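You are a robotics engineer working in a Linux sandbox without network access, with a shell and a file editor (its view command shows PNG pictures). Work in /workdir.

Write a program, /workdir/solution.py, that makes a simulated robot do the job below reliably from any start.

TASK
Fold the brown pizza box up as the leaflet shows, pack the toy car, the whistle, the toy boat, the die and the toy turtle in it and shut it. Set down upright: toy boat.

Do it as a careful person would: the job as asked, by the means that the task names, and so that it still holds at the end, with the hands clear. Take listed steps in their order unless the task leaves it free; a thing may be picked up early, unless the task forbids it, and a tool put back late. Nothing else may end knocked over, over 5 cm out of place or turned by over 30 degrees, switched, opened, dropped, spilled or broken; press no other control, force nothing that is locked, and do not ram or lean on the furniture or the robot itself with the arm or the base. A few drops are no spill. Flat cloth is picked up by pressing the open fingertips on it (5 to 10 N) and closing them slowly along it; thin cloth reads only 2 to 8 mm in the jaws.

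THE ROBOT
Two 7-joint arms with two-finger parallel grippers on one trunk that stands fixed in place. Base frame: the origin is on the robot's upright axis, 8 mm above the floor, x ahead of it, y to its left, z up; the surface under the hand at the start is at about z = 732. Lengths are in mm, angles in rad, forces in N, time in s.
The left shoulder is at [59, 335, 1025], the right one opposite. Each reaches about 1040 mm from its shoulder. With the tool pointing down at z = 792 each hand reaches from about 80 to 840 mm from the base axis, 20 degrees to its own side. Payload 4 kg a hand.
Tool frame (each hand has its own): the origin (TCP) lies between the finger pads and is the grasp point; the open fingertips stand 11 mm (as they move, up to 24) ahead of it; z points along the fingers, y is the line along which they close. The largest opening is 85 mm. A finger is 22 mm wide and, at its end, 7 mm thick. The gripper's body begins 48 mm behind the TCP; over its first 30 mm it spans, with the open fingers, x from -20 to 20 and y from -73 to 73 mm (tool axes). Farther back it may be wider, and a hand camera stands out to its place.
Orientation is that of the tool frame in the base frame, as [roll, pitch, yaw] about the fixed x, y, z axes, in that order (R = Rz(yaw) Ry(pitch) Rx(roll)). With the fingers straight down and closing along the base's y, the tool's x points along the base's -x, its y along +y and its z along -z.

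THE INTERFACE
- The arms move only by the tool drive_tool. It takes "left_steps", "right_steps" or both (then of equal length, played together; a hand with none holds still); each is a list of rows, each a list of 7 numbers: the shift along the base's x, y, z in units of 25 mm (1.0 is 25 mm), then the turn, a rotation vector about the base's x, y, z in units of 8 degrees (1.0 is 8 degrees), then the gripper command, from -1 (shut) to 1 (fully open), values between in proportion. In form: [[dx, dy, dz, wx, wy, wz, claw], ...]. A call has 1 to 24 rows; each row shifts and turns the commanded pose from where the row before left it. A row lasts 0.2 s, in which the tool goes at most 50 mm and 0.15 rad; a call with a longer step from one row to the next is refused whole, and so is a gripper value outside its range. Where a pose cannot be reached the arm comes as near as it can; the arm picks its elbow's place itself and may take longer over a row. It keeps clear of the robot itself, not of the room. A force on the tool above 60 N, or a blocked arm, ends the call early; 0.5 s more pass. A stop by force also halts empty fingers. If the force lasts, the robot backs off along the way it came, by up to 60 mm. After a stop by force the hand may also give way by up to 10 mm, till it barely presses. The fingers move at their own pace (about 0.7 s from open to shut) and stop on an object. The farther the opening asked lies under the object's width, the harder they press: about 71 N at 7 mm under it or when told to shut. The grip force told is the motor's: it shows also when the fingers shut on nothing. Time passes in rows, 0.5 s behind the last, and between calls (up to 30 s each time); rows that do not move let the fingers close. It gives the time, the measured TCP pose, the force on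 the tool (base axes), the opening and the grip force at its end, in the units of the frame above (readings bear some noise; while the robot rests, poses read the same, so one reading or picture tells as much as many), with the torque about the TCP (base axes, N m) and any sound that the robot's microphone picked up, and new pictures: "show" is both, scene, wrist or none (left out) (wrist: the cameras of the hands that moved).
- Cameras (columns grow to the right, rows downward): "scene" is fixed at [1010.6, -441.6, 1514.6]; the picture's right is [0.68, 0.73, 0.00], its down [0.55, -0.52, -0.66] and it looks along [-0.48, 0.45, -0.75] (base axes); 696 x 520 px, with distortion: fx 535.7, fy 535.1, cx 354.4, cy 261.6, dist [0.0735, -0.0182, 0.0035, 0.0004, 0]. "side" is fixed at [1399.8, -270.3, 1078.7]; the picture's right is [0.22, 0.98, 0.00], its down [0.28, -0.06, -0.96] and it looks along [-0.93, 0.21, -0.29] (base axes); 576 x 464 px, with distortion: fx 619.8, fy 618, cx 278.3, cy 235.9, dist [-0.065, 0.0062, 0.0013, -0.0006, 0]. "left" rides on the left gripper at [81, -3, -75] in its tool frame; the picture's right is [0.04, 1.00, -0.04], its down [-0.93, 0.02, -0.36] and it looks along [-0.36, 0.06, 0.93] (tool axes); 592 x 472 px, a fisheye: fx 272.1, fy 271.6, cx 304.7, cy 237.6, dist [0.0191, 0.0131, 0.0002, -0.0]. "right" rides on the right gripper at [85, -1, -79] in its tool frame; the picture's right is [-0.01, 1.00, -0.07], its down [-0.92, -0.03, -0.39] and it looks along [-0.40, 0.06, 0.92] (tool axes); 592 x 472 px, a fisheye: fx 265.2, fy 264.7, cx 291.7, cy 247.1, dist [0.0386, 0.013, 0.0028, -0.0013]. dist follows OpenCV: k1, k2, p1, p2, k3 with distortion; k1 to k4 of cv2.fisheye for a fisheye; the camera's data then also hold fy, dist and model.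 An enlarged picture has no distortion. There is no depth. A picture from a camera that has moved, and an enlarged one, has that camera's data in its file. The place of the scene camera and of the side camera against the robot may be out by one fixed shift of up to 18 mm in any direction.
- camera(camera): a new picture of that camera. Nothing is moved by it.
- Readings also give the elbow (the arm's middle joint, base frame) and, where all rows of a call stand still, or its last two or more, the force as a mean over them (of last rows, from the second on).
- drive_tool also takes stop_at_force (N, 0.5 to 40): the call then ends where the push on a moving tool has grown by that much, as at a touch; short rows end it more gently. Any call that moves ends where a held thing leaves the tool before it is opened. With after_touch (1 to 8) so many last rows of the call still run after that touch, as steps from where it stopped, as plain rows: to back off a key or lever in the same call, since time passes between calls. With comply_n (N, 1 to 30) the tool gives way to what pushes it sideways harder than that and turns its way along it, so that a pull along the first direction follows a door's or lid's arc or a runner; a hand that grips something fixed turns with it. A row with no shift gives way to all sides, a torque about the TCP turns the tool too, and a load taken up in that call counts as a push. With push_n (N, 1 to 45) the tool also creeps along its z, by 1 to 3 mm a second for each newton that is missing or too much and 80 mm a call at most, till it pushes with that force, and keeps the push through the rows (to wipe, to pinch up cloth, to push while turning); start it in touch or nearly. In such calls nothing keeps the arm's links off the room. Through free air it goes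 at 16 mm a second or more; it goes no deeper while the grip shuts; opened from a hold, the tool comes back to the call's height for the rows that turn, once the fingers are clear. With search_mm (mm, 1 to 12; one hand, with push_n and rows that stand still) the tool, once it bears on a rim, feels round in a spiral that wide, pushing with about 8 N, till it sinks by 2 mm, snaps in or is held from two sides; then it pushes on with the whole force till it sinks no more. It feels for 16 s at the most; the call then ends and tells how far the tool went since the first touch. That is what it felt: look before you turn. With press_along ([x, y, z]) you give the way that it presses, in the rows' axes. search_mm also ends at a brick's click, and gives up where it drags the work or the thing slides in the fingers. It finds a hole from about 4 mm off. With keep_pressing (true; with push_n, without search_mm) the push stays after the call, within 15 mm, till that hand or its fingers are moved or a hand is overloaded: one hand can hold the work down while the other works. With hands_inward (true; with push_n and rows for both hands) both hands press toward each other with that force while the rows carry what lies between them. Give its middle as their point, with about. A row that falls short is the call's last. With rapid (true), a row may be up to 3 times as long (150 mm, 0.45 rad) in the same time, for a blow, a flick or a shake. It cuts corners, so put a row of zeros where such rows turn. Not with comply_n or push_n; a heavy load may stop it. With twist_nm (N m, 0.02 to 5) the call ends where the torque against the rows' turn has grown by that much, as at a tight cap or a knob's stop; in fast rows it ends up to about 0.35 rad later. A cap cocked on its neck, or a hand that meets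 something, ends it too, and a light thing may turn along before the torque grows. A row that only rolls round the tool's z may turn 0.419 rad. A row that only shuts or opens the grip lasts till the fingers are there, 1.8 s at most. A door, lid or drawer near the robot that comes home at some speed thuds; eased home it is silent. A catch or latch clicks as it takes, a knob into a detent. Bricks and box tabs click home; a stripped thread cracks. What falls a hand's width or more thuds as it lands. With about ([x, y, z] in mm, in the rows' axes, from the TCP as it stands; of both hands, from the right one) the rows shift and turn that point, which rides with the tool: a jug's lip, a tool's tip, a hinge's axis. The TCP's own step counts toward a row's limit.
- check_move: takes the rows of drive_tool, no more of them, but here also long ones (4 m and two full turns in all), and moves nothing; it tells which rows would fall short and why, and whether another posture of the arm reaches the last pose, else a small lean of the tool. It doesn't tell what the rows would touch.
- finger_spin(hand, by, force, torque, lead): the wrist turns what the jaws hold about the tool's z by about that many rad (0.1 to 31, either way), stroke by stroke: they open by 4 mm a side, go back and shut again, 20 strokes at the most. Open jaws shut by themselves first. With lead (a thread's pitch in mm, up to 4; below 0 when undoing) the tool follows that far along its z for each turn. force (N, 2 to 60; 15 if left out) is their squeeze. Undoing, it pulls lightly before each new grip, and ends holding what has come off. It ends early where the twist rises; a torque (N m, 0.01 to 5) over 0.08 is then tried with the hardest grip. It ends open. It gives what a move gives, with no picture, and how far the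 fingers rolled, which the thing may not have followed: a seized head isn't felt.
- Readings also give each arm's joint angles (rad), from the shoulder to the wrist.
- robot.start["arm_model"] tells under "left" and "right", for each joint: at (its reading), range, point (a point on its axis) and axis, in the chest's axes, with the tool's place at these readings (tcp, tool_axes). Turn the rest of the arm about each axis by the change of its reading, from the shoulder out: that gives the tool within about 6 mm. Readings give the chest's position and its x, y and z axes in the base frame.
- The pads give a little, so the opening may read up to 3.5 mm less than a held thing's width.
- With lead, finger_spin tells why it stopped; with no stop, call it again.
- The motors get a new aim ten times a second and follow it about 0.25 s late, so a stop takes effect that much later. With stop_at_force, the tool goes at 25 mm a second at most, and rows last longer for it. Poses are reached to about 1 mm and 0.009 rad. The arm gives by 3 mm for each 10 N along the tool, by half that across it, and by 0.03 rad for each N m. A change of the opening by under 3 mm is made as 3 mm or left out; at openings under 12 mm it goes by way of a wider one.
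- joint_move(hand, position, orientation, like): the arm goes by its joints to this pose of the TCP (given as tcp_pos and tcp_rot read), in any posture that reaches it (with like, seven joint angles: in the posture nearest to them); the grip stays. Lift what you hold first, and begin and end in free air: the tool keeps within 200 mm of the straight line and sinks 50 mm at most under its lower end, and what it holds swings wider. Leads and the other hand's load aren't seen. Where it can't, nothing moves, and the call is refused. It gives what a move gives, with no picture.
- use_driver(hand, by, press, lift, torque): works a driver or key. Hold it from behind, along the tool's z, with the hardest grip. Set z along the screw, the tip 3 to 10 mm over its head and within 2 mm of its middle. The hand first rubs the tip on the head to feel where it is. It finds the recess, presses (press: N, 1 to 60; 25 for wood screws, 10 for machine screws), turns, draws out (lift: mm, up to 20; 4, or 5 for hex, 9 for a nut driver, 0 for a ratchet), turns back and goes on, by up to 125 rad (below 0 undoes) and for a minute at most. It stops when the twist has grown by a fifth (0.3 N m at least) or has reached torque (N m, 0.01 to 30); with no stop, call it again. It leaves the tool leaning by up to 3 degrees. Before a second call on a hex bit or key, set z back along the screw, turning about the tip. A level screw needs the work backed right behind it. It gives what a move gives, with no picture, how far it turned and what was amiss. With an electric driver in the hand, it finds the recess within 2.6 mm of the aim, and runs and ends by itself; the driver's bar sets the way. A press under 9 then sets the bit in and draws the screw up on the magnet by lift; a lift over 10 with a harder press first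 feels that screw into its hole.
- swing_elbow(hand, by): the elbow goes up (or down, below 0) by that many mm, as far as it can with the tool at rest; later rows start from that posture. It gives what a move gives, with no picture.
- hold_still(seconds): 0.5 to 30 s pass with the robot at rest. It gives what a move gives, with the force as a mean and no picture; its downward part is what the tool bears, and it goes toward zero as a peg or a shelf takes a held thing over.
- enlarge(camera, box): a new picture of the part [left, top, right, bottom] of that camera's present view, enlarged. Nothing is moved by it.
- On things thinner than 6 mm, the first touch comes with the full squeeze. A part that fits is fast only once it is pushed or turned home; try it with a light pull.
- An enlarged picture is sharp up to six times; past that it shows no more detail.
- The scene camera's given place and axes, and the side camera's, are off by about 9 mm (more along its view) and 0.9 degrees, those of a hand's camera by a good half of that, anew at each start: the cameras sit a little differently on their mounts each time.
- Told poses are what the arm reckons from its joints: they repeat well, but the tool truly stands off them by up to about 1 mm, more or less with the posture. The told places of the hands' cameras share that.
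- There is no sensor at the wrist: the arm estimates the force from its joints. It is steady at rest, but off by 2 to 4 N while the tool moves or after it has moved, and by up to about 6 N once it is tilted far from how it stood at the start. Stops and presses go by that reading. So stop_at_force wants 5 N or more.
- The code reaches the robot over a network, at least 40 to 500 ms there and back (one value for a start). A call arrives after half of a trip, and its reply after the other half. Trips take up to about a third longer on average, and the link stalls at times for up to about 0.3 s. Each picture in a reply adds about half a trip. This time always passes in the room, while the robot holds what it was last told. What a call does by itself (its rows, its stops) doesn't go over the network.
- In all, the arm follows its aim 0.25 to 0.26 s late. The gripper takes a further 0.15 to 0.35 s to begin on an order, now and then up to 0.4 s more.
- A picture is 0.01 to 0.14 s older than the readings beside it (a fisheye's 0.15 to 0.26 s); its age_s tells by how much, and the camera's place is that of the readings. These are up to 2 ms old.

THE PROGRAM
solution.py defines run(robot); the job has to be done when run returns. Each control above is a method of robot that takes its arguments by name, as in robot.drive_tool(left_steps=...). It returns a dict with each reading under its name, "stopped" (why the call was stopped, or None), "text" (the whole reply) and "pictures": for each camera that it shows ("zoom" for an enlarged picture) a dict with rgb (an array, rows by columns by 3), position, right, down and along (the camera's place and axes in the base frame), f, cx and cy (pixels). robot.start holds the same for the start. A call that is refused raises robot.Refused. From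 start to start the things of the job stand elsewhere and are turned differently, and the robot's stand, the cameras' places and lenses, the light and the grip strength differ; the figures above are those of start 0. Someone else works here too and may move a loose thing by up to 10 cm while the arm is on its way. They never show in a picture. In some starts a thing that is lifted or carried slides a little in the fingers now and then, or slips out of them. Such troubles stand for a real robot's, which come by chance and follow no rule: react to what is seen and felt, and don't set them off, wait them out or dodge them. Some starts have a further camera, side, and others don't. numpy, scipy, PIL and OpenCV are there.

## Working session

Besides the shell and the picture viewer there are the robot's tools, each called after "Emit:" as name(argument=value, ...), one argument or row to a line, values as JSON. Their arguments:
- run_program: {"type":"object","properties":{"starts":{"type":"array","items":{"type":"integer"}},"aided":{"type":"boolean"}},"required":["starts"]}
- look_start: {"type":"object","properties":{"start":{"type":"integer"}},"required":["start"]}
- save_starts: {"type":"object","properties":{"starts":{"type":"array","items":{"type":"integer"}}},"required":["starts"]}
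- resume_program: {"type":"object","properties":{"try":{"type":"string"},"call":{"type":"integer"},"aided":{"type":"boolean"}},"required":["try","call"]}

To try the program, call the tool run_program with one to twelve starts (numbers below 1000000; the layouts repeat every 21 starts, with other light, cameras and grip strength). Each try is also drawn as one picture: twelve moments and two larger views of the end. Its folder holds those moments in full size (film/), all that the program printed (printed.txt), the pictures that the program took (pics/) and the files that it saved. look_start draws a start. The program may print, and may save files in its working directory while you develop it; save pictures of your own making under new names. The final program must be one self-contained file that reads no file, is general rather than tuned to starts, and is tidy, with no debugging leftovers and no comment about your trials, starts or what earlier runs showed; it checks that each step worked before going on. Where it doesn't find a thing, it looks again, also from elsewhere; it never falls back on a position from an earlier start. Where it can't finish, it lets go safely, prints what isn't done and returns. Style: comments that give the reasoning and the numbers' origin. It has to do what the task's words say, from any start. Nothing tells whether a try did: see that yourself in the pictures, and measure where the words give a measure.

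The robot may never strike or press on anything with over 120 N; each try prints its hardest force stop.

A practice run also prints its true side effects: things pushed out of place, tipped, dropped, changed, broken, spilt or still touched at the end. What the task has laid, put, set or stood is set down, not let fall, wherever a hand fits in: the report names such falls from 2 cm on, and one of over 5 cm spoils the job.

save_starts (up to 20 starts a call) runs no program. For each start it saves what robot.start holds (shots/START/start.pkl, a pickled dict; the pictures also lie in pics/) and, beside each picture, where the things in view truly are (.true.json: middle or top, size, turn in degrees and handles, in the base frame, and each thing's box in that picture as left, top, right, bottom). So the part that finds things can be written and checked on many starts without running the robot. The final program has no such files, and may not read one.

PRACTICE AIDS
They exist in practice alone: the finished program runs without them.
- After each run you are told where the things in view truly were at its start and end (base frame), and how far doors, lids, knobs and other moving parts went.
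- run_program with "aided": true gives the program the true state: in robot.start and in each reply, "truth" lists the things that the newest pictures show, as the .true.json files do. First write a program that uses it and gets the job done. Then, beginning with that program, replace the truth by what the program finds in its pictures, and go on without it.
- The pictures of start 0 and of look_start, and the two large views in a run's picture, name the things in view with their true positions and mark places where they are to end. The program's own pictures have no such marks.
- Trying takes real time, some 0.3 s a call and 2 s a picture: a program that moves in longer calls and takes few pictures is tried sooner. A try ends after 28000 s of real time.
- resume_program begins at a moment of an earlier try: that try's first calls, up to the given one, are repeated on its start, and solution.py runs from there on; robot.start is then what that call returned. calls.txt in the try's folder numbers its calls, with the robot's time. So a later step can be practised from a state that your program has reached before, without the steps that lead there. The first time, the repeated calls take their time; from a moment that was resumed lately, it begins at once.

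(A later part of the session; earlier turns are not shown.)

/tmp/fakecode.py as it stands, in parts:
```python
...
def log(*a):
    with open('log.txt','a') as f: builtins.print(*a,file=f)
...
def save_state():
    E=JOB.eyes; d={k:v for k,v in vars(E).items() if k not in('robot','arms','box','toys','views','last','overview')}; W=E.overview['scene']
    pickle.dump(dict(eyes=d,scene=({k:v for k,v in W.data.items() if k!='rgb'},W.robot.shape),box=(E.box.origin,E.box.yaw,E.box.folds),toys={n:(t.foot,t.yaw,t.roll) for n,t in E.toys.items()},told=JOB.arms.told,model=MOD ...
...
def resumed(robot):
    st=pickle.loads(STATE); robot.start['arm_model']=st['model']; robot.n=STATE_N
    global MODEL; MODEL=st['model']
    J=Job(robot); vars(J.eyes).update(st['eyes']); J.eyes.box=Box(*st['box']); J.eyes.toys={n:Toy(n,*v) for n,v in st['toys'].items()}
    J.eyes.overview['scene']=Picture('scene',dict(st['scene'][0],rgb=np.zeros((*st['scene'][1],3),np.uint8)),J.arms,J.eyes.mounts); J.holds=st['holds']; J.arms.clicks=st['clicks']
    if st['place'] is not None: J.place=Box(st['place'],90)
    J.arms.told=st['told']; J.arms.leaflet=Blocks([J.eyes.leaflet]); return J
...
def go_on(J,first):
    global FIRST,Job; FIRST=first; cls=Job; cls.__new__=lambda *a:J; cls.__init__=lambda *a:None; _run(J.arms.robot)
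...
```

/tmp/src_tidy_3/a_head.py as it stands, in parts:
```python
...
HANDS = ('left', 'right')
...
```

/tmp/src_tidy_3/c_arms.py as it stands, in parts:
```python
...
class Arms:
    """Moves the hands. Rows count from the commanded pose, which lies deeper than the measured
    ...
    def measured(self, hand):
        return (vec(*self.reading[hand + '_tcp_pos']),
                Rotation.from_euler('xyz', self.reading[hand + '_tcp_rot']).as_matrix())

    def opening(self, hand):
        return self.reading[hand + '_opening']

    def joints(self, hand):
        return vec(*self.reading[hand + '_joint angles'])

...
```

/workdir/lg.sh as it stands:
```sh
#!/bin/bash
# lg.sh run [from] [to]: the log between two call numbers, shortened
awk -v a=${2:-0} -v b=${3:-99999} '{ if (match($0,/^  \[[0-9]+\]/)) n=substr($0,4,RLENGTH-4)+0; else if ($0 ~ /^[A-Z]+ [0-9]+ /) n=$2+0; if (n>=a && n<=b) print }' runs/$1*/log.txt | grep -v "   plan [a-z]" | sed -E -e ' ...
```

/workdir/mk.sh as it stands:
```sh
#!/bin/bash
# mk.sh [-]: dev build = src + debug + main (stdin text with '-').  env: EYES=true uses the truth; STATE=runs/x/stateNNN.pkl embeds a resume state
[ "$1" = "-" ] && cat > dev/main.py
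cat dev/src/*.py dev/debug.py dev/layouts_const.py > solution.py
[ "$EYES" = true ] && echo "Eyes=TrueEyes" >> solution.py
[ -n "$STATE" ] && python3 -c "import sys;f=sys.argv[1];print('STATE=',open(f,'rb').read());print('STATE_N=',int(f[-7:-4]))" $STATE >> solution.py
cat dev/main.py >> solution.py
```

```bash
cd /workdir && sed -n 330,720p dev/src/e_job.py
```

```text
        with the edge by friction. 7 mm up the other one takes over, with its tip well below the edge.
        """
        self.eyes.find_toys(TOYS)
        if hand == 'left':
            self.make_room()
        self.press_base(OTHER[hand], 'firm press')
        box, (side, out), gap = self.box, self.own_side(hand), 40
        top += 6 * (box.folds['side', side] > 60)   # it has sprung back too far once
        deep = -18 if self.again else -15

        def route(y):
            def on_edge(x_first, z_first, x_second, z_second):
                apart = (x_first - x_second) * out + (z_first - z_second) * Z
                across = unit(apart + np.sqrt((gap + 4) ** 2 - apart @ apart) * upright(out)[:, 1])
                camera = unit(np.cross(Z, across))
                middle = box(side * (SIDE_EDGE + (x_first + x_second) / 2), y, (z_first + z_second) / 2)
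                return middle + FINGER * camera, np.stack([camera, across, np.cross(camera, across)], 1), gap

            def on_face(fold, opening=gap):
                c, s = cos_sin(fold)
                axes = leaned(upright(out), out, np.clip((fold - 60) / 3, 0, 20))
                touch = box(side * (HALF + 28 * c + 1.5 * s), y, 1.5 + 28 * s - 1.5 * c)
                return touch + FINGER * axes[:, 0], axes, opening

            back = [on_face(fold, gap + 6) for fold in (top, 120, 90)]
            return [[on_edge(7, 55, 11, 55), on_edge(7, 8, 11, 8)],
                    [on_edge(7, -2, 11, -2), on_edge(deep, -2, deep + 6, -2)],
                    [on_edge(deep, 7, deep + 6, 0), on_edge(deep, 7, deep, 0), on_edge(deep + 6, 7, deep, 0)],
                    [on_edge(deep + 4, 13, deep - 2, 13), on_edge(deep - 5, 18, deep - 5, 18)],
                    [on_face(fold) for fold in np.linspace(75, top, 8)],
                    back + [shifted(back[-1], 25 * out + z * Z) for z in (12, 45)]]

        down, press, pry, under, over, away = self.start(hand, route, self.places_beside(hand, box))
        for way, step in ((down[1:], 40), (press, 4), (pry, 2), (under, 3), (over, 6)):
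            self.arms.follow(hand, way, step)
        self.arms.wait(10)   # a crease that is held bent springs back some 12 degrees less
        self.arms.follow(hand, away, step=15)

    def fold_ear(self, hand, end, top):
        """Sweep an ear round its crease with the shut fingers, 36 mm out from it."""
        self.press_base(OTHER[hand], 'light press')
        box, (side, out) = self.box, self.own_side(hand)
        name = ('back ear' if end > 0 else 'front ear'), side
        top += 6 * (box.folds[name] > 60)
        up, inward = towards(out, Z, 82), towards(Z, -out, 82)

        def route(camera, lean):
            axes = leaned(leaned(upright(towards(out, self.near(), camera)), out, 10), unit(self.near() + out), lean)

            def on_ear(fold):
                along, face = towards(end * box.y, inward, fold), towards(-inward, end * box.y, fold)
                finger = abs(face @ axes[:, :2]) @ (FINGER, 7.5) + max(0, 25 * face @ axes[:, 2])
                return box(side * HALF, end * EAR, 1.5) + 14 * up + 36 * along + (1.5 + finger) * face, axes, 0

            first = on_ear(min(-30, box.folds[name] - 14))
            return [[shifted(first, 55 * up)],
                    [first] + [on_ear(fold) for fold in np.linspace(0, top, 12)],
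                    [on_ear(fold) for fold in (130, 105, 80, 55)] + [shifted(on_ear(55), 55 * up)]]

        _, sweep, away = self.start(hand, route, (0, -55, 55, -90), (0, 8, 16, 24))
        self.arms.follow(hand, sweep, step=20)
        self.arms.wait(3 if end > 0 else 1)
        self.arms.follow(hand, away, step=30)

    def square_side(self, hand):
        """Folding its ears pulls a side open by some degrees; a push to square takes that back."""
        self.press_base(OTHER[hand], 'light press')
        box, (side, out) = self.box, self.own_side(hand)

        def route(lean):
            axes = leaned(upright(out), self.near(), lean)
            return [[(box(side * x, -50, z), axes, 0)
                     for x, z in ((115, 70), (115, 25), (92, 25), (115, 25), (115, 70))]]

        way, = self.start(hand, route, (0, 10, 20))
        self.arms.follow(hand, way[1:], step=20)

    def fold_sides(self):
        for hand, top in (('right', 161), ('left', 157)):
            self.fold(('side', self.own_side(hand)[0]), 85, 78, self.fold_side, hand, top)

    def fold_ears(self):
        """A back ear under some 80 degrees would prop the back wall open."""
        for hand in HANDS:
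            side, _ = self.own_side(hand)
            self.box.folds['side', side] -= 5
            self.fold(('back ear', side), 89, 80, self.fold_ear, hand, 1, 160)
            self.fold(('front ear', side), 83, 72, self.fold_ear, hand, -1, 155)
        self.fold(('side', side), 86, 80, self.square_side, 'right')

    # --- The front wall -----------------------------------------------------------------

    def roll_front(self):
        """Raise the front wall, roll the inner wall over the ears and press its tabs home.

        The left hand holds its side and tips the blank up on the lid's end, so that the right
        fingers, leaned to make a ramp, get under the front panel. They push it upright and its
        upper half over; then they open astride the wall and pinch the two layers together. The
        pinch is low, as the tabs jam on the base if the inner wall is pushed near its top.
        """
        arms, hand = self.arms, 'right'
        if self.again:
            self.square_side(hand)
        tipped = self.hold_side('left', 30, lambda grip: [
            self.carried(grip, self.box.origin, self.box.yaw, -pitch, 308) for pitch in np.arange(0, 8, 1.5)])
        self.eyes.look({('side', self.own_side('left')[0]): 90})
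        box, (side, out) = self.box, self.own_side(hand)

        def on_inner(fold, reach=26):
            """y and z of a point on the inner wall's face. Three quarters of its fold are at
            the rim's first crease, till that is square."""
            (rim_c, rim_s), (c, s) = cos_sin(min(90, 0.75 * fold)), cos_sin(fold)
            return vec(-HALF + RIM * rim_s + reach * s - 1.5 * c, 1.5 + WALL + RIM * rim_c + reach * c + 1.5 * s)

        def finger_at(y, z, opening=0, lean=0):
            """The pose with the inner finger's tip there."""
            c, s = cos_sin(lean)
            return (box(side * 44, y - c * opening / 2, z + s * opening / 2),
                    leaned(leaned(upright(out), out, 7), box.y, lean), opening)

        rolling = [on_inner(fold, np.interp(fold, (105, 150), (26, 31))) for fold in range(105, 151, 5)]
        together = ([finger_at(y, z, y + 83.5, -6 * (i < 2)) for i, (y, z) in enumerate(rolling)]
                    + [finger_at(opening - 83, 8, opening) for opening in (28, 24, 20, 16, 12)])
        shut = finger_at(FRONT, 8)
        twist = [(shut[0], turn(Z, 38 * side) @ shut[1], 0), shut]

        def from_flat(skew):
            way = towards(out, self.near(), skew)
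            lean = 6 * (skew > 20 and self.near() @ box.y > 0)

            def ramp(x, y, z):
                return box(side * x, y, z) - self.near() * 20 * cos_sin(skew)[1], leaned(upright(way), way, 45), 0

            lifting = [ramp(66, -HALF - 9 - 75 * c, max(12, 72 * s - 25.5))
                       for c, s in map(cos_sin, range(38, 87, 8))]
            astride = ([finger_at(*on_inner(100), opening, 12) for opening in range(0, 45, 4)]
                       + [finger_at(*on_inner(100), 44, less) for less in (6, 0, -6)])
            return [[ramp(115, -155, 70), ramp(105, -155, 12)],
                    [ramp(66, -155, 12)],
                    lifting + [ramp(66, -98, 74), finger_at(*on_inner(0) - (11, 2), 0, lean)],
                    [finger_at(*on_inner(fold) - (7.5, 2), 0, lean) for fold in (20, 40, 60)]
                    + [finger_at(*on_inner(80), 0, 6)] + astride,
                    together + twist]

        def from_half_rolled(lean):
            """Creases that have been folded once are too soft to pull the wall upright. So the
            fingers come open and askew, the outer one 15 mm lower, and that one pushes the wall."""
            axes = leaned(leaned(upright(towards(out, box.y, 35)), out, 25), box.y, lean)
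            way = [(box(side * 44, y, z), axes, 64) for y, z in ((-145, 100), (-145, 41), (-80, 41), (-64, 35))]
            return [way[:2], way[2:], together + twist]

        if box.folds['inner']:
            down, over, _ = self.start(hand, from_half_rolled, (0, 6, -6))
            arms.follow(hand, down[1:], step=15)
        else:
            down, under, up, over, _ = self.start(hand, from_flat, (0, 15, -15, 24, -25))
            arms.follow(hand, down[1:])
            arms.follow('left', tipped[1:], carrying=True)
            arms.follow(hand, under, step=10)
            arms.follow('left', tipped[-2::-1], carrying=True)
            arms.follow(hand, up, step=10)
            self.eyes.look({'front': 88})
            if self.box.folds['front'] < 60:
                raise Failed('the front wall has not come up')
        arms.clicks = 0
        self.box.folds.update(rim=45, inner=42)
        arms.follow(hand, over, step=5)
        arms.follow(hand, together + [shut], step=4)
        if arms.grip(hand, 0) > 11:
            arms.follow(hand, twist)   # a weak grip stalls; twisted, the pads wedge the layers together
        self.pinch(hand, 7, 12, 'both layers of the front wall')
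        self.draw_back(hand, 30)
        arms.follow(hand, [finger_at(FRONT, 78), finger_at(FRONT, 52)])
        # The tabs click at some 20 N on the wall's top. Aimed 22 mm under it, the hand presses with
        # twice that, which seats them fully and makes the rim square. Held so, the rim's crease
        # relaxes, and does not draw the tabs up again.
        arms.follow(hand, [finger_at(FRONT, 45 - 22)], step=4)
        arms.wait(30)
        arms.follow(hand, [finger_at(FRONT, 95)], step=12)
        self.let_go('left')

    def front_stands(self):
        """Tabs that have not clicked home let the wall spring back to half its angles."""
        if self.arms.clicks < 2:
            self.eyes.look({'front': 50})
            if abs(self.box.folds['front'] - 90) > 6 or not self.again:
                return False
        folds = self.box.folds
        self.box.folds = folds | LOCKED
        self.eyes.look({'front': 90})
        stands = abs(self.box.folds['front'] - 90) <= 10
        self.box.folds = folds | (LOCKED if stands else {'front': 50})
        return stands

    def fold_front(self):
        self.repeat(self.front_stands, self.roll_front)

    # --- Back wall, flap and wings ------------------------------------------------------

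    def lid_is_flat(self):
        """Once it has been raised upright, it rests at about 40 degrees."""
        return self.box.folds['back'] < 27

    def along_lid(self, rise):
        return towards(self.box.y, Z, rise)

    def under_lid(self, hand, rise, lean, camera, reach=130, opening=85):
        """The pose that bears the straight lid, risen so far, on one finger under its wing's
        edge. The other finger is then in front of it, ready to pinch."""
        side, out = self.own_side(hand)
        (c, s), (lean_c, lean_s) = cos_sin(rise), cos_sin(lean)
        x = np.interp(lean, (25, 35), (106, 100))
        below = ((110 - x) * lean_c + FINGER) / lean_s
        return (self.box(side * x, HALF + reach * c + 1.5 * s - opening / 2, 1.5 + reach * s - below),
                leaned(upright(camera * out), out, lean), opening)

    def lifting_legs(self, hand, lean, camera, first, reach=160):
        """Legs that come in beside the lid, go under it where it has risen to the first angle,
        and raise it upright. A low lid is taken far out, to stay above the toys."""
        out = self.own_side(hand)[1]
        up = [self.under_lid(hand, rise, lean, camera, np.interp(rise, (30, 70), (reach, 130)))
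              for rise in np.linspace(first, 92, 10)]
        return [[shifted(up[0], 28 * out + z * Z) for z in (60, 0)], up[:1], up[1:]]

    def hold_front(self, hand, x=50, leans=(25, 15, 35)):
        """Take over the hold on the front wall, leaning out of the other hand's way."""
        def route(lean, camera):
            box, (side, out) = self.box, self.own_side(hand)
            axes = leaned(upright(camera * out), out, lean)
            return [[(box(side * x, FRONT, z), axes, 36)] for z in (80, 10 + lean / 2)]

        if hand not in self.holds:
            _, down = self.approach(self.start, hand, route, leans, (1, -1), crowded=True)
            self.arms.follow(hand, down, step=20)
            self.pinch(hand, 7, 12, 'the front wall')
            self.holds[hand] = 'front', down[0]
        self.let_go(OTHER[hand])

    def settle(self, hand):
        """Work on the lid rolls the box by a few degrees in the hand that holds it. Loosened
        for a moment, that hand lets it lie flat again."""
        self.arms.grip(hand, 22)
        self.pinch(hand, 7, 12, 'the front wall')

    def work_place(self):
        """Where to stand the box for the rest: near where it is and clear of the toys, far enough
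        out for the arms to work on the lid, and near enough to reach the front wall."""
        box = self.box
        toys = np.reshape([toy.foot for toy in self.eyes.toys.values() if not box.over_base(toy.foot)], (-1, 3))
        best = 590 - abs(box.origin[1] + 80) / 5

        def cost(place):
            gaps = np.linalg.norm(np.maximum(0, abs(toys - place)[:, :2] - 83), axis=1)
            return (abs(place[0] - best) + abs(place[1] - box.origin[1] + 10) / 2
                    + 5 * np.maximum(0, 55 - gaps).sum())

        return min((vec(best + x, box.origin[1] + y, box.origin[2])
                    for x in range(-60, 11, 10) for y in (0, -10, -20, -30)), key=cost)

    def turn_round(self):
        """Take the box by its front wall and turn its lid towards the robot: the arms do not reach
        over a lid that stands on the far side. It turns clockwise, away from the leaflet. While the
        lid is flat, the box is lifted and tipped to clear the toys. Returns the way that sets it down."""
        self.park('left')
        if self.place is None:
            self.eyes.find_toys(TOYS)
            self.place = Box(self.work_place(), 90)
        place, flat = self.place, self.lid_is_flat()

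        def route(lean, first_pitch, swerve):
            box = self.box
            spin = (place.yaw - box.yaw + 250) % 360 - 250
            grip = box(-40, FRONT, 22), leaned(upright(-box.x), -box.x, lean), 36

            def at(part, lift):
                middle = box.origin + (place.origin - box.origin) * part - swerve * np.sin(np.pi * part) * (X + Y / 2)
                return self.carried(grip, middle + 32 * flat * lift * Z, box.yaw + spin * part,
                                    flat * lift * (first_pitch + (8 - first_pitch) * part), -HALF)

            return [[shifted(grip, 60 * Z)], [grip],
                    [at(0, 0.3), at(0, 0.7)] + [at(part, 1) for part in np.linspace(0, 1, 3 + int(abs(spin) / 7))],
                    [at(1, lift) for lift in (0.7, 0.4, 0.2, 0.1, 0)]]

        choices = ([25], (8, 3), (0, 40, 80, 120, 160)) if flat else ((10, 0, 25), [0], [0])
        _, down, around, set_down = self.approach(self.start, 'right', route, *choices, crowded=flat)
        self.arms.follow('right', down, step=20)
        self.pinch('right', 7, 12, 'the front wall')
        self.holds['right'] = 'front', down[0]
        self.arms.follow('right', around, step=20, carrying=True)
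        self.eyes.move_box(self.box, Box(place.origin, place.yaw, self.box.folds))
        return set_down

    def stand_box(self, yaw=90):
        """Stand the box at the work place, turned so, unless it is there already."""
        self.place = Box(self.place.origin, yaw)
        if self.box.shift_to(self.place) > 35:
            self.clear_hands()
            self.arms.follow('right', self.turn_round(), carrying=True)
            self.let_go('right')
            self.eyes.look()

    def fold_flap(self, hand):
        """Raise the lid, which folds the back wall; then pinch the flap and twist it over. The
        lid is lowered meanwhile, so that the wrist need not turn so far. A lid that is still flat
        is laid on the finger, as the box is set down from its turn. It is borne near the box: that
        loads the back wall's crease 1.6 times as much as the lid's own, so it gives way first."""
        set_down = None
        if self.lid_is_flat():
            set_down = self.turn_round()
            self.box.folds['back'] = 25
        else:
            self.stand_box()
            self.hold_front(OTHER[hand], 40)
        arms, box, (side, out) = self.arms, self.box, self.own_side(hand)

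        def route(lean, lowest, camera):
            def on_flap(rise, fold, opening=0):
                along = self.along_lid(rise + fold)
                return (box(side * 25, HALF, 1.5) + (WALL + LID) * self.along_lid(rise) + 15 * along,
                        coming_from(towards(along, out, 20), camera * out), opening)

            legs = self.lifting_legs(hand, lean, camera, *((33, 125) if set_down else (30, 160)))
            axes = legs[1][0][1]
            onto = ([self.under_lid(hand, 90, lean, camera, opening=gap) for gap in (70, 55, 40, 30, 20)]
                    + [(box(side * x, HALF - 8.5, z), axes, 20) for x, z in ((90, 160), (62, 188), (48, 206))]
                    + [shifted(on_flap(90, 0, gap), -box.y * (gap - 3) / 2) for gap in (20, 12, 6)])
            free = on_flap(50, 70, 50)
            return legs + [onto, [on_flap(90, 0)],
                           [on_flap(90 + (lowest - 90) * part, 125 * part) for part in np.linspace(0.07, 1, 14)],
                           [on_flap(lowest + (50 - lowest) * part ** 2, 125 - 55 * part)
                            for part in np.linspace(0.2, 1, 6)] + [free, free, shifted(free, -50 * free[1][:, 2])]]

        beside, under, up, onto, grip, twist, away = self.start(hand, route, (38, 31, 25), (40, 30, 20), (-1, 1))
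        arms.follow(hand, beside[1:])
        arms.follow(hand, under, step=10)
        if set_down:
            arms.follow(OTHER[hand], set_down, carrying=True)
        arms.follow(hand, up, step=15)
        arms.follow(hand, onto + grip, step=12)
        self.pinch(hand, 1, 6, 'the flap')
        arms.follow(hand, twist, step=15)
        arms.follow(hand, away, step=20)
        box.folds['back'] = 38
        self.settle(OTHER[hand])

    def twist_wing(self, hand):
        """Raise the lid, pinch a wing and twist it in. The finger inside stops it near 120
        degrees, which leaves it about half folded."""
        self.stand_box()
        self.hold_front(OTHER[hand])
        arms, box, (side, out) = self.arms, self.box, self.own_side(hand)

        def route(lean, lowest, camera):
            def on_wing(rise, fold, opening=0):
                along = towards(out, self.along_lid(rise + 90), fold)
                return (box(side * WING, HALF, 1.5) + 122 * self.along_lid(rise) + 19 * along,
                        coming_from(towards(self.along_lid(rise), along, 45), camera * along), opening)

            free = on_wing(52, 58, 30)
            return self.lifting_legs(hand, lean, camera, min(32, box.folds['back'] - 8)) + [
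                [shifted(on_wing(90, 0, gap), -box.y * (gap - 3) / 2) for gap in (85, 70, 55, 40, 30, 20, 12, 6)],
                [on_wing(90, 0)],
                [on_wing(90 + (lowest - 90) * part, 118 * part) for part in np.linspace(0.07, 1, 14)],
                [on_wing(lowest + (52 - lowest) * part, 118 - 60 * part) for part in np.linspace(0.15, 1, 7)]
                + [free, free, shifted(free, -55 * free[1][:, 2])]]

        beside, under, up, onto, grip, twist, away = self.start(hand, route, (35, 25), (60, 45), (-1, 1))
        for way, step in ((beside[1:], 40), (under, 10), (up, 15), (onto + grip, 12)):
            arms.follow(hand, way, step)
        self.pinch(hand, 1, 6, 'a wing')
        arms.follow(hand, twist, step=15)
        arms.follow(hand, away, step=20)
        self.settle(OTHER[hand])

    def pinch_wing(self, hand):
        """Raise the lid on one finger and squeeze the half folded wing nearly flat on it with the
        other. Only a wing that then rests square goes inside the side when the lid shuts."""
        self.stand_box()
        self.hold_front(OTHER[hand])
        box, (side, out) = self.box, self.own_side(hand)

        def route(last_lean, camera):
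            def fork(rise, fold):
                (c, s), (rise_c, rise_s) = cos_sin(fold), cos_sin(rise)
                behind = box(side * (WING - 24), HALF + 2 + 190 * rise_c, (WALL + LID) * rise_s - 36)
                span = out * (24 + 25 * c + 1.5 * s) + box.y * (1.5 * c - 25 * s - 2)
                way = side * unit(np.cross(Z, span))
                axes = leaned(upright(camera * way), way, np.interp(fold, (50, 158), (rise / 6 - 3, last_lean)))
                return behind + span / 2 + FINGER * camera * axes[:, 0], axes, np.linalg.norm(span)

            up = [fork(rise, 50) for rise in np.linspace(min(40, box.folds['back'] - 4), 90, 8)]
```

```bash
cd /workdir && sed -n 720,1083p dev/src/e_job.py
```

```text
            up = [fork(rise, 50) for rise in np.linspace(min(40, box.folds['back'] - 4), 90, 8)]
            up = [shifted(up[0], 50 * out + 40 * Z), shifted(up[0], 40 * out)] + up
            squeeze = [fork(90, fold) for fold in np.linspace(60, 158, 9)]
            return [up, squeeze, [opened(pose, pose[2] + 4) for pose in (up + squeeze)[::-1]]]

        up, squeeze, away = self.start(hand, route, (35, 25), (1, -1))
        self.arms.follow(hand, up[1:], step=15)
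        self.arms.follow(hand, squeeze, step=5)
        self.arms.grip(hand, 8.3)   # the wing is then at 162 degrees, and comes to rest at 95
        self.arms.wait(5)
        self.arms.follow(hand, away, step=20)
        self.settle(OTHER[hand])

    def square_wing(self, hand):
        self.fold(('wing', self.own_side(hand)[0]), 94, 88, self.pinch_wing, hand)

    def fold_lid(self):
        self.fold('flap', 62, 48, self.fold_flap, 'left')
        for hand in HANDS:
            self.fold(('wing', self.own_side(hand)[0]), 58, 44, self.twist_wing, hand)
            self.square_wing(hand)
        self.let_go('left')

    # --- Packing ------------------------------------------------------------------------

    def grasps(self, hand, toy):
        """Routes that take a toy, each with how awkward it is, the least first. The hand leans
        about the line it closes along, so the pads stay flat on the toy. Where that does not bring
        it within reach, the toy is taken askew, by its ends, or with a lean to the side, as long as
        that lifts one finger by less than 13 mm: the lowest toy is 18 high. A hold with which it
        cannot be set down in the box counts as 40 degrees more of lean. Holds that right a capsized
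        boat come before all others, and lean about as far as they will after."""
        home = unit((self.arms.chains[hand].shoulder - toy.foot) * (1, 1, 0))
        things = self.things(toy.name)
        # Unless the pads lie on the middle of the whistle's round barrel, they squeeze it out.
        middle = toy.foot - 9 * (toy.name == 'whistle') * turn(Z, toy.yaw)[:, 0]
        choices = itertools.product((0, 10, -10, 20, -20, 28, -28, 36, -36, 44, -44), (0, 20, -20),
                                    (1, 0), (0, 7, 14, 21, 28), (0, 1), (1, -1))

        def awkward(lean, skew, across, sideways, indirect, _):
            if toy.capsized and not (indirect or across):
                return abs(abs(lean) - 31) + abs(skew) + 3 * sideways - 200
            return abs(lean) + abs(skew) + 3 * sideways + 55 * (toy.size[across] > toy.size[1]) + 40 * indirect

        for cost, lean, skew, across, sideways, indirect, camera in sorted((awkward(*c), *c) for c in choices):
            closing = turn(Z, toy.yaw + skew)[:, across]
            closing = closing * np.sign(closing @ home)
            along = np.cross(Z, closing)
            axes = leaned(leaned(upright(camera * along), along, lean), closing, sideways)
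            width, foot = toy.size[across], (middle if across else toy.foot) + 9 * axes[:, 2] * (1, 1, 0)
            # The fingers' lowest corner stays 1.5 mm up, as the turtle is widest near the table.
            astride, grip = ((foot + Z * (1.5 + abs(axes[2, :2]) @ (FINGER, opening / 2 + 4)), axes, opening)
                             for opening in (width + 18 + abs(skew) / 3, width))
            above = shifted(astride, 35 * Z - 35 * axes[:, 2])
            if width * abs(axes[2, 1]) < 13 and self.arms.fits(hand, [above, astride], things) and (
                    indirect or any(self.settings(hand, toy.gripped(axes), grip, self.goals))):
                yield cost, [[above], [shifted(astride, -18 * axes[:, 2]), astride], [grip],
                             [shifted(grip, 12 * Z), opened(above, width)]]

    def places(self, toy):
        """The toy at each place that is free for it in the box. Long toys go in the corners, which
        lie 12 mm inside the wings and the back wall, and 15 mm behind the flap, as that is bent
        inwards when it goes in. The die goes near the middle, and leaves room for a toy and the
        fingers in a corner that is still empty."""
        box, middle = self.box, vec(0, 7)
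        taken = [(box.local(other.foot)[:2] - middle, other.half_extent(box.yaw))
                 for other in self.eyes.toys.values() if other.name != toy.name and box.over_base(other.foot)]
        corners = vec((1, 1), (1, -1), (-1, 1), (-1, -1))
        spins = sorted((wrapped(box.yaw + quarter - toy.yaw) for quarter in (0, 90, 180, 270)), key=abs)

        def free(spots, half):
            for at, extent in taken:
                spots = spots[(abs(spots - at) - half - extent).max(axis=1) > 4]
            return spots

        if toy.name == 'die':
            taken += [(corner * (39, 36), 26) for corner in corners
                      if not any((corner * at > 0).all() for at, _ in taken)]
            spots = free(vec(*itertools.product(range(-48, 49, 4), repeat=2)), toy.size[:2] / 2)
            choices = itertools.product(sorted(spots, key=np.linalg.norm), spins)
        else:
            halves = [toy.half_extent(box.yaw - spin) for spin in spins]
            choices = ((spot, spin) for reach in ((64, 61), (54, 61), (64, 53), (44, 61))
                       for spin, half in zip(spins, halves) for spot in free(corners * (reach - half), half))
        return (Toy(toy.name, box(*middle + spot, CARD), toy.yaw + spin, toy.roll) for spot, spin in choices)

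    def stopovers(self, toy):
        """The toy at free places near the box, where it can be taken better. The table surely
        reaches from the box to the toy and to the leaflet."""
        others = Blocks(self.box.blocks() + [other.block() for other in self.eyes.toys.values()])
        spins = (45, 90, 0) if toy.capsized else (0, 45, -45)
        for end, part in itertools.product((toy.foot, self.eyes.leaflet_foot), np.arange(0.3, 0.9, 0.05)):
            foot = self.box.origin + part * (end - self.box.origin)
            if others.distance(foot + np.outer((10, 60, 110), Z)).min() > 55:
                yield from (Toy(toy.name, foot, toy.yaw + spin, toy.roll) for spin in spins)

    def goals(self, toy):
        """Where a toy is to go next. A capsized boat is first rolled back on the table: held by bow
        and stern, with the hand leaning over from one side to the other. It settles on its flat
        bottom from 50 degrees, so the last 28 are left to it; that keeps the camera off the table."""
        if not toy.capsized:
            return self.places(toy)
        return (Toy(toy.name, there.foot, there.yaw, toy.roll - 62 * np.sign(toy.roll))
                for there in itertools.chain([toy], self.stopovers(toy)))

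    def settings(self, hand, toy, grip, places):
        """Routes that set a held toy down at these places, with neither finger under it."""
        things = self.things(toy.name)
        for goal in places(toy):
            about = goal.axes @ toy.axes.T
            there = goal.middle + 0.5 * Z + about @ (grip[0] - toy.middle), about @ grip[1], grip[2]
            free = opened(there, grip[2] + 9)
            if abs(free[1][2, 1]) < 0.5 and self.arms.fits(hand, [shifted(free, 62 * Z), free], things):
                yield [[shifted(there, 62 * Z)], [shifted(there, 12 * Z)], [there], [free, shifted(free, 62 * Z)]]

    def uncovering(self, name):
        """A yaw of the box at which its lid is out of a toy's way. One that does not show may lie under it."""
        if name not in self.eyes.toys:
            return 140 if self.place.yaw == 90 else 90
        for yaw in (90, 140, 45):
            x, y, _ = Box(self.place.origin, yaw).local(self.eyes.toys[name].foot)
            if y < HALF or abs(x) > WING + 33:
                break
        return yaw

    def drag_clear(self, hand, toy):
        """Pull a toy that no finger fits beside into the open, with some 8 N on its top. The box
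        would come along with a toy that lies in it, so it is held."""
        if self.box.over_base(toy.foot):
            self.hold_front(OTHER[hand], 52, (40, 34))
        near = Blocks([self.eyes.leaflet] + self.box.blocks()[1:]
                      + [other.block() for other in self.eyes.toys.values() if other is not toy])
        ends = toy.middle + np.outer((1, -1), toy.axes[:, 0]) * (toy.size[0] - toy.size[1]) / 2
        pull = max((22 * towards(X, Y, angle) for angle in range(0, 360, 15)),
                   key=lambda way: near.distance(ends + way).min() + near.distance(ends + way / 2).min())
        top, home = toy.foot + toy.size[2] * Z, unit((self.arms.chains[hand].shoulder - toy.foot) * (1, 1, 0))

        def route(lean, way, camera, aside):
            axes = leaned(upright(towards(self.box.x, self.box.y, camera)), way, lean)
            # The fingers' lowest corner goes on the toy's middle: on its edge, it would squeeze it away.
            low = top + pull * aside + axes[:, :2] @ (np.sign(axes[2, :2].round(1)) * (FINGER, 3))
            return [[(low + 60 * Z, axes, 0), (low + 8 * Z, axes, 0)],
                    [(low + part * pull + z * Z, axes, 0) for part, z in ((0, -5), (1, -5), (1, 8), (1, 60))]]

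        choices = itertools.product((0, 15, 30, 42), (unit(pull), home), range(0, 360, 90), (0, 0.25))
        down, drag = self.arms.prepare(hand, itertools.starmap(route, choices), self.things(toy.name), touching=False)
        self.arms.follow(hand, down[1:], step=20)
        self.arms.follow(hand, drag, step=5, stop_at_force=25)
        self.let_go(OTHER[hand])

    def take_toy(self, name):
        """Pick a toy up, with a last look from right above it. Gives the hand, and the toy as it stood."""
        arms = self.arms
        self.find_toy(name)
        for _ in range(3):
            toy = self.eyes.toys[name]
            hand = min(HANDS[::-1], key=lambda either: next(self.grasps(either, toy), [np.inf])[0])
            self.park(OTHER[hand], 120 * (self.box.local(toy.foot)[1] > HALF))   # the lid makes a hand lean far out
            log('   plan grasp', name[-4:], hand, next(self.grasps(hand, toy), [np.inf])[0], 'score 20 cpu 0')  #DEV
            routes = (legs for _, legs in self.grasps(hand, toy))
            try:
                _, down, grip, up = arms.prepare(hand, routes, self.things(name), touching=False)
            except NoWay:
                self.drag_clear(hand, toy)
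                raise
            if self.eyes.find_toys([name]):
                raise Failed(f'the {name} is gone')
            if toy.shift_to(self.eyes.toys[name]) < 5:
                break
        if arms.follow(hand, down, step=15, stop_at_force=12):
            raise Failed(f'a finger has met something beside the {name}')
        self.pinch(hand, 8, 58, 'the ' + name, grip[0])
        del self.eyes.toys[name]
        self.holds[hand] = name, (arms.tip(hand), arms.pose(hand)[1], arms.opening(hand))
        arms.follow(hand, up, step=20, carrying=True)
        return hand, toy.gripped(arms.pose(hand)[1])

    def pack_toy(self, name):
        if self.again:
            self.eyes.tumbled.add(name)
        self.stand_box(self.uncovering(name))
        arms, (hand, toy) = self.arms, self.take_toy(name)
        grip = self.holds[hand][1]

        def carry(places):
            return arms.prepare(hand, self.settings(hand, toy, grip, places), self.things(),
                                touching=False, carrying=True)

        try:
            _, low, there, away = self.approach(carry, self.goals)
        except NoWay:
            _, low, there, away = carry(self.stopovers)
        if arms.opening(hand) < 4:
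            raise Failed(f'the {name} has slipped out')
        arms.follow(hand, low, step=20, carrying=True)
        arms.follow(hand, there, step=4, carrying=True)
        del self.holds[hand]
        arms.grip(hand, away[0][2])
        arms.follow(hand, away[1:], step=20)
        self.eyes.toys[name] = toy.carried(grip, there[0])

    def lies_right(self, toy):
        """Whether a toy is in the box, clear of where wings and flap go in, and the boat upright."""
        reach = abs(self.box.local(toy.foot)[:2] - (0, 7)) + toy.half_extent(self.box.yaw)
        log('   packed', toy.name, reach)  #DEV
        if (reach > (74, 72)).any() or toy.capsized:
            return False
        return toy.name != 'toy boat' or funnel_on_top(toy, self.eyes.pictures(toy.foot, 130), self.box)

    def unpacked(self, names):
        self.eyes.look()
        missing = self.missing(names)
        return [name for name in names if name in missing or not self.lies_right(self.eyes.toys[name])]

    def pack(self, name):
        self.repeat(lambda: not self.unpacked([name]), self.pack_toy, name)

    def pack_or_put_off(self, name):
        """A toy that has another one in its way is left till the others are in."""
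        try:
            self.pack(name)
        except self.troubles:
            self.clear_hands()

    def finish_packing(self):
        """Pack what has been put off, or nudged when another toy was set down."""
        self.stand_box()
        self.look_down()
        for name in self.unpacked(TOYS):
            self.pack(name)

    # --- Shutting -----------------------------------------------------------------------

    def back_up(self, hand):
        """Stand the open fingers behind the back wall: the push on the flap would slide the box."""
        box = self.box

        def route(lean, camera):
            axes = leaned(upright(camera * box.y), box.y, lean)
            down = (self.own_side(hand)[0] * 110, 170, 110), (0, 150, 70), (0, 112, 20)
            return [[(box(*tip), axes, 70) for tip in down], [(box(0, 93, 20), axes, 70)]]

        down, against = self.start(hand, route, (15, 22), (1, -1))
        self.arms.follow(hand, down[1:])
        self.arms.follow(hand, against, step=6)

    def tuck_lid(self):
        """Swing the lid over and tuck its flap in.

        The left hand holds the front wall by its end till the right one has the lid between a
        finger on its top and a finger on the flap: under one finger alone, the box shoots off.
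        The flap rests some 20 degrees open and would land on the front wall, so that second
        finger bends it inwards while it goes in. Fingers draw back as they open, so they open
        only when the flap is well in, and no farther than frees it.
        """
        arms, hand = self.arms, 'right'
        if self.box.folds['back'] > 70:
            return self.press_lid()
        for either in HANDS if self.again else ():
            self.square_wing(either)
        self.let_go('left')
        self.stand_box()
        self.park(hand)
        self.hold_front('left', 52, (40, 34))
        self.eyes.look()
        box, (side, out) = self.box, self.own_side(hand)

        def on_lid(x, slope, reach, above=1.5):
            c, s = cos_sin(slope)
            return box(side * x, HALF - reach * c + above * s, 1.5 + WALL + reach * s + above * c)

        def route(lean, camera):
            def spanning(slope, span):
                axes = coming_from(towards(np.cross(unit(span), box.x), out, 20), camera * out)
                return on_lid(10, slope, 92) + span / 2 - FINGER * camera * axes[:, 0], axes, np.linalg.norm(span)

            def astride(slope, flap, opening=None):
                c, s = cos_sin(flap)
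                span = on_lid(0, slope, LID + 20 * c + 1.5 * s, 1.5 * c - 20 * s) - on_lid(0, slope, 92)
                return spanning(slope, unit(span) * opening if opening else span)

            def pressing(slope, opening):
                """The second finger stays 5 mm above the front wall."""
                rise = (box(0, 0, 50) - on_lid(0, slope, 92))[2]
                return spanning(slope, rise * Z - opening * box.y)

            pusher = leaned(upright(camera * out), out, lean)
            up = [(box(side * 70, HALF + 135 * c + 9, 1.5 + 135 * s - 20 * c), pusher, 0)
                  for c, s in map(cos_sin, np.linspace(28, 90, 7))]
            over = [(on_lid(70, slope, 92, 10), pusher, 0) for slope in np.linspace(80, 25, 7)]
            return [[shifted(up[0], 50 * out + 40 * Z), shifted(up[0], 40 * out)] + up + over[:3],
                    over[3:] + [astride(30, 0, 1), astride(30, 0, 84), astride(30, 60, 84), astride(30, 74)],
                    [astride(slope, 74) for slope in (24, 18)],
                    [astride(18, flap) for flap in (80, 90, 100, 114)],
                    [astride(slope, 114) for slope in (15, 12, 10)] + [pressing(5, 58)],
                    [pressing(slope, 68) for slope in (3, 0, -1.5)]]

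        def catches(way, step):
            """A lid that goes freely takes under 6 N."""
            return arms.follow(hand, way, step, stop_at_force=15)

        up, over, lower, *tuck = self.start(hand, route, (45, 35), (-1, 1), crowded=True)
        arms.follow(hand, up[1:], step=15)
        box.folds.update(back=90, lid=72)
        if not catches(over, 7):
            self.let_go('left')
            if not catches(lower, 6):
                self.back_up('left')
                self.pressed_home = not any(catches(way, 3) for way in tuck)
                arms.shift('left', 20 * box.y, step=10)
                arms.shift('left', 70 * Z + 30 * box.y)
            self.park('left')
        self.leave_lid()

    def press_lid(self):
        """Press a lid home that stands ajar."""
        self.hover('right', self.box(0, -40, 100), [self.own_side('right')[1]])
        self.arms.shift('right', -59 * Z, 5, stop_at_force=15)
        self.pressed_home = self.box.local(self.arms.tip('right'))[2] < 48
        self.leave_lid()

    def leave_lid(self):
        """Only friction holds the lid against its crease, so that is given time to relax. The hand
        then slides off sideways: it would be caught by a lid that springs up under it."""
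        if self.pressed_home:
            self.arms.wait(30)
        self.arms.shift('right', 10 * Z, step=2)
        self.arms.shift('right', 10 * Z + 170 * self.own_side('right')[1], step=15)
        self.park('right')

    def is_shut(self):
        """A lid whose flap has missed its way springs open, and shows the toys. Its last few
        degrees are better felt than seen."""
        if not self.box.folds['lid']:
            return False
        self.box.folds.update(back=50, lid=46)
        if len(self.eyes.find_toys(TOYS)) > 2:
            self.box.folds.update(back=87, lid=94, flap=85)
        self.eyes.look({'lid': self.box.folds['lid']})
        return self.pressed_home and self.box.folds['back'] + self.box.folds['lid'] > 174

    def shut(self):
        self.repeat(self.is_shut, self.tuck_lid)


def run(robot):
    job = Job(robot)
    steps = [('finding the box and the toys', job.find_work),
             ('folding the sides up', job.fold_sides),
             ('folding the ears in', job.fold_ears),
             ('locking the front wall', job.fold_front),
             ('folding back wall, flap and wings', job.fold_lid),
             *((f'packing the {name}', job.pack_or_put_off, name) for name in TOYS),
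             ('getting every toy into the box', job.finish_packing),
             ('shutting the lid', job.shut)]
    for number, (_, step, *how) in enumerate(steps):
        if number < FIRST: continue  #DEV
        try:
            step(*how)
        except job.troubles as trouble:
            print(f'Stopped, as {trouble}. Not done:', '; '.join(what for what, *_ in steps[number:]))
            with contextlib.suppress(*job.troubles):
                job.clear_hands()
            return
```

```bash
cd /workdir && ls runs/080_start6309/ | grep state | tr '\n' ' ' ; W=230 ./lg.sh 080 290 360; grep -n "plan" runs/080_start6309/log.txt | sed -n '45,75p'
```

```text
state023.pkl state027.pkl state033.pkl state039.pkl state051.pkl state055.pkl state063.pkl state069.pkl state081.pkl state089.pkl state095.pkl state103.pkl state111.pkl state119.pkl state125.pkl state133.pkl state141.pkl state147.pkl state155.pkl state161.pkl state171.pkl state188.pkl state193.pkl state198.pkl state219.pkl state235.pkl state248.pkl state255.pkl state275.pkl state288.pkl state294.pkl state300.pkl state308.pkl state316.pkl state320.pkl state324.pkl state330.pkl state336.pkl state344.pkl state352.pkl state356.pkl state360.pkl state366.pkl state374.pkl state382.pkl state386.pkl state394.pkl state400.pkl state408.pkl state416.pkl state420.pkl state424.pkl state430.pkl state438.pkl state446.pkl state450.pkl state456.pkl state460.pkl state470.pkl state476.pkl state505.pkl state509.pkl  [290] draw_back<let_go l [80.4 -78.2 86.9] err [-0.2 0.2 0.9] F [-1.2 1.5 -3.4] g 22.1 box[577, -160, 739] 90 t0 fr=89 ri=86 in=93 fl=63 w-=88
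TOYS 294 546s cpu0 car[501. -19.] 112 err[-0. -0.] 2 t0 s0.87 
 [295] hover<park l [359.4 180.5 320.6] err [0.5 1.4 0.6] F [-2.4 0.8 -0.8] g 0.0 box[577, -160, 739] 90 t0 ba=41 fl=63 w+=101 w-=88
 [296] take_toy<pack_toy r [140.8 76.6 71.5] err [-0.9 -0.4 0. ] F [-0.3 -1.6 0.3] g 45.1 box[577, -160, 739] 90 t0 ri=86 ba=41 fl=63 w+=101
TOYS 300 555s cpu0 car[501. -19.] 112 err[-0. -0.] 2 t0 s0.89 
 [301] take_toy<pack_toy r [141.3 76.9 2.1] err [-0.4 -0.1 0.6] F [0. -1.1 3.2] g 45.1 box[577, -160, 739] 90 t0 ri=86 in=93 ba=41 w+=101
 [302] pinch<take_toy r [141.1 76.9 2.7] err [-0.6 -0.2 1.2] F [-0.1 -0.8 2.1] g 30.0 box[577, -160, 739] 90 t0 ri=86 in=93 ba=41 w+=101
 [303] take_toy<pack_toy r [140.4 76.4 72.5] err [-1.2 -0.6 1. ] F [0.4 0. 0.1] g 30.0 box[577, -160, 739] 90 t0 ri=86 ba=41 fl=63 w+=101
 [304] carry<pack_toy r [38.9 43.4 69.1] err [-1. -0.1 0.9] F [0. -0.6 1.2] g 30.0 box[577, -160, 739] 90 t0 ri=86 in=93 ba=41 w+=101
LOOK 308 566s cpu0 [576.5 -160.3 736. ] 89.9 ag[55.] err[-0.5 -0.3] -0.1 ba=39/41 
 [309] pack_toy<pack r [38.6 42.4 19.1] err [-0.6 -0.5 0.9] F [-1.6 0.9 1. ] g 30.0 box[577, -160, 739] 90 t0 fr=89 ri=86 in=93 ba=41
 [310] pack_toy<pack r [38.6 42.3 6.6] err [-0.6 -0.6 0.4] F [-0.5 0.6 1.4] g 30.0 box[577, -160, 739] 90 t0 fr=89 ri=86 in=93 ba=41
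 [311] pack_toy<pack r [38.4 42.5 6.5] err [-0.7 -0.4 0.3] F [-0.7 0.6 1.6] g 39.3 box[577, -160, 739] 90 t0 fr=89 ri=86 in=93 ba=41
 [312] pack_toy<pack r [38.3 42.5 68.9] err [-0.8 -0.4 0.7] F [0.5 -1.8 -0.5] g 39.3 box[577, -160, 739] 90 t0 ri=86 in=93 ba=41 w+=101
LOOK 316 572s cpu1 [576.4 -160.1 736. ] 90.0 ag[56.] err[-0.6 -0.1] -0.0 ba=39/41 
TOYS 320 574s cpu0 car[534. -122.] 180 err[-0. 0.] 0 t0 s0.88 
 packed toy car [52.2 59.4]
TOYS 324 576s cpu0 stle[378. -21.] 220 err[1. -3.] -15 t0 s0.76 
 [325] hover<park l [480.1 177.4 320.1] err [0.1 1. 0.1] F [-0.7 1.6 -1.8] g 0.0 box[577, -160, 739] 90 t0 ri=86 in=93 ba=41 w+=101
 [326] take_toy<pack_toy r [146. 187.6 73.3] err [-1.6 -0.7 0.5] F [-0.3 0.3 1.5] g 42.4 box[577, -160, 739] 90 t0 ba=41 fl=63 w+=101 w-=88
TOYS 330 585s cpu0 stle[377. -17.] 236 err[-0. 1.] 1 t0 s0.88 
 [331] hover<park l [479.5 177.3 320.1] err [-0.5 0.9 0.1] F [-1.7 1.9 -1.3] g 0.0 box[577, -160, 739] 90 t0 ba=41 fl=63 w+=101 w-=88
 [332] take_toy<pack_toy r [152.4 191.3 73.3] err [-1.7 -0.8 0.5] F [-1.3 -0.6 1.5] g 42.4 box[577, -160, 739] 90 t0 ba=41 fl=63 w+=101 w-=88
TOYS 336 588s cpu0 stle[378. -17.] 236 err[1. 1.] 1 t0 s0.87 
 [337] take_toy<pack_toy r [146.8 194.4 3.8] err [-2.3 -1.1 0.4] F [0.3 -0.5 0.3] g 42.4 box[577, -160, 739] 90 t0 ba=41 fl=63 w+=101 w-=88
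 [338] pinch<take_toy r [147.7 193.9 5.1] err [-1.4 -1.6 1.6] F [-1. -0. 3.2] g 26.5 box[577, -160, 739] 90 t0 ba=41 fl=63 w+=101 w-=88
 [339] take_toy<pack_toy r [151.9 191.1 74.4] err [-2.2 -1. 1.5] F [-0.7 -0.4 0.4] g 26.5 box[577, -160, 739] 90 t0 ba=41 fl=63 w+=101 w-=88
 [340] carry<pack_toy r [37.2 -37.1 71.5] err [-2.2 -1.4 1. ] F [-1. 0.3 1.6] g 26.5 box[577, -160, 739] 90 t0 fr=89 ri=86 in=93 ba=41
LOOK 344 599s cpu0 [576.7 -159.8 736. ] 90.1 ag[53.] err[-0.3 0.2] 0.1 ba=39/41 
 [345] pack_toy<pack r [37.1 -36.7 21.5] err [-2. -1.3 0.9] F [-2.1 -0.9 0.5] g 26.5 box[577, -160, 739] 90 t0 fr=89 ri=86 in=93 ba=41
 [346] pack_toy<pack r [37.2 -36.2 8.8] err [-1.9 -0.8 0.2] F [-0.7 -0.3 0.8] g 26.5 box[577, -160, 739] 90 t0 fr=89 ri=86 in=93 ba=41
 [347] pack_toy<pack r [37.2 -36.4 9.7] err [-1.9 -0.9 1.1] F [-0.6 -0.4 1. ] g 35.7 box[577, -160, 739] 90 t0 fr=89 ri=86 in=93 ba=41
 [348] pack_toy<pack r [36.9 -36.2 71.3] err [-2.2 -0.7 0.8] F [-0.7 -1.4 0.4] g 35.3 box[577, -160, 739] 90 t0 fr=89 ri=86 in=93 ba=41
LOOK 352 606s cpu2 [576.7 -159.7 736. ] 90.1 ag[52. 47.] err[-0.3 0.3] 0.1 ba=39/41 
TOYS 356 609s cpu0 stle[604. -122.] 180 err[-1. 0.] 3 t0 s0.74 
 packed whistle [50.7 59.8]
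TOYS 360 611s cpu0 boat[693. 40.] 216 err[1. -3.] 3 t0 s0.79 
260:   plan hover<park right score 20 rank 1 rows 12 swing 0 cpu 0.0
261:   plan grasp boat left 0 score 20 cpu 0
263:   plan take_toy<pack_toy left score 5 rank 24 rows 17 swing 0 cpu 0.9
269:   plan carry<pack_toy left score 14 rank 5 rows 9 swing 0 cpu 0.1
280:   plan hover<park left score 20 rank 1 rows 13 swing 0 cpu 0.0
281:   plan grasp die right 36 score 20 cpu 0
283:   plan take_toy<pack_toy right score 18 rank 1 rows 18 swing 0 cpu 0.1
289:   plan carry<pack_toy right score 17 rank 2 rows 12 swing 0 cpu 0.0
300:   plan hover<park left score 20 rank 1 rows 1 swing 0 cpu 0.0
301:   plan grasp rtle right 49 score 20 cpu 0
303:   plan take_toy<pack_toy right score 18 rank 1 rows 15 swing 0 cpu 0.2
309:   plan carry<pack_toy right score 19 rank 1 rows 15 swing 0 cpu 0.1
319:   plan hover<park left score 20 rank 1 rows 1 swing 0 cpu 0.0
321:   plan hover<look_down right score 20 rank 1 rows 5 swing 0 cpu 0.0
330:   plan hover<park right score 20 rank 1 rows 10 swing 0 cpu 0.0
332:   plan hold_front<tuck_lid left score 20 rank 1 rows 12 swing 0 cpu 0.0
338:   plan tuck_lid<shut right score 15 rank 3 rows 7 swing 3 cpu 0.3
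345:   plan back_up<tuck_lid left score 18 rank 1 rows 37 swing 0 cpu 0.1
354:   plan hover<park left score 18 rank 1 rows 36 swing 0 cpu 0.1
358:   plan hover<park right score 20 rank 1 rows 8 swing 0 cpu 0.0
```

```bash
cd /workdir && STATE=runs/080_start6309/state330.pkl ./mk.sh - <<'E'
def main(robot):
    J=resumed(robot); A=J.arms
    A.told={h:(*A.measured(h),min(85,A.opening(h))) for h in HANDS}
    _p=Arms.play
    def play(s,hand,*a,**k):
        try: return _p(s,hand,*a,**k)
        finally:
            log('      joints',hand,s.joints(hand).round(2).tolist())
            save_state(); pickle.dump({k:v for k,v in s.reading.items() if k!='pictures'},open(f'read{s.robot.n:03d}.pkl','wb'))
    Arms.play=play
    go_on(J,6)
E
```

```text
(no output)
```

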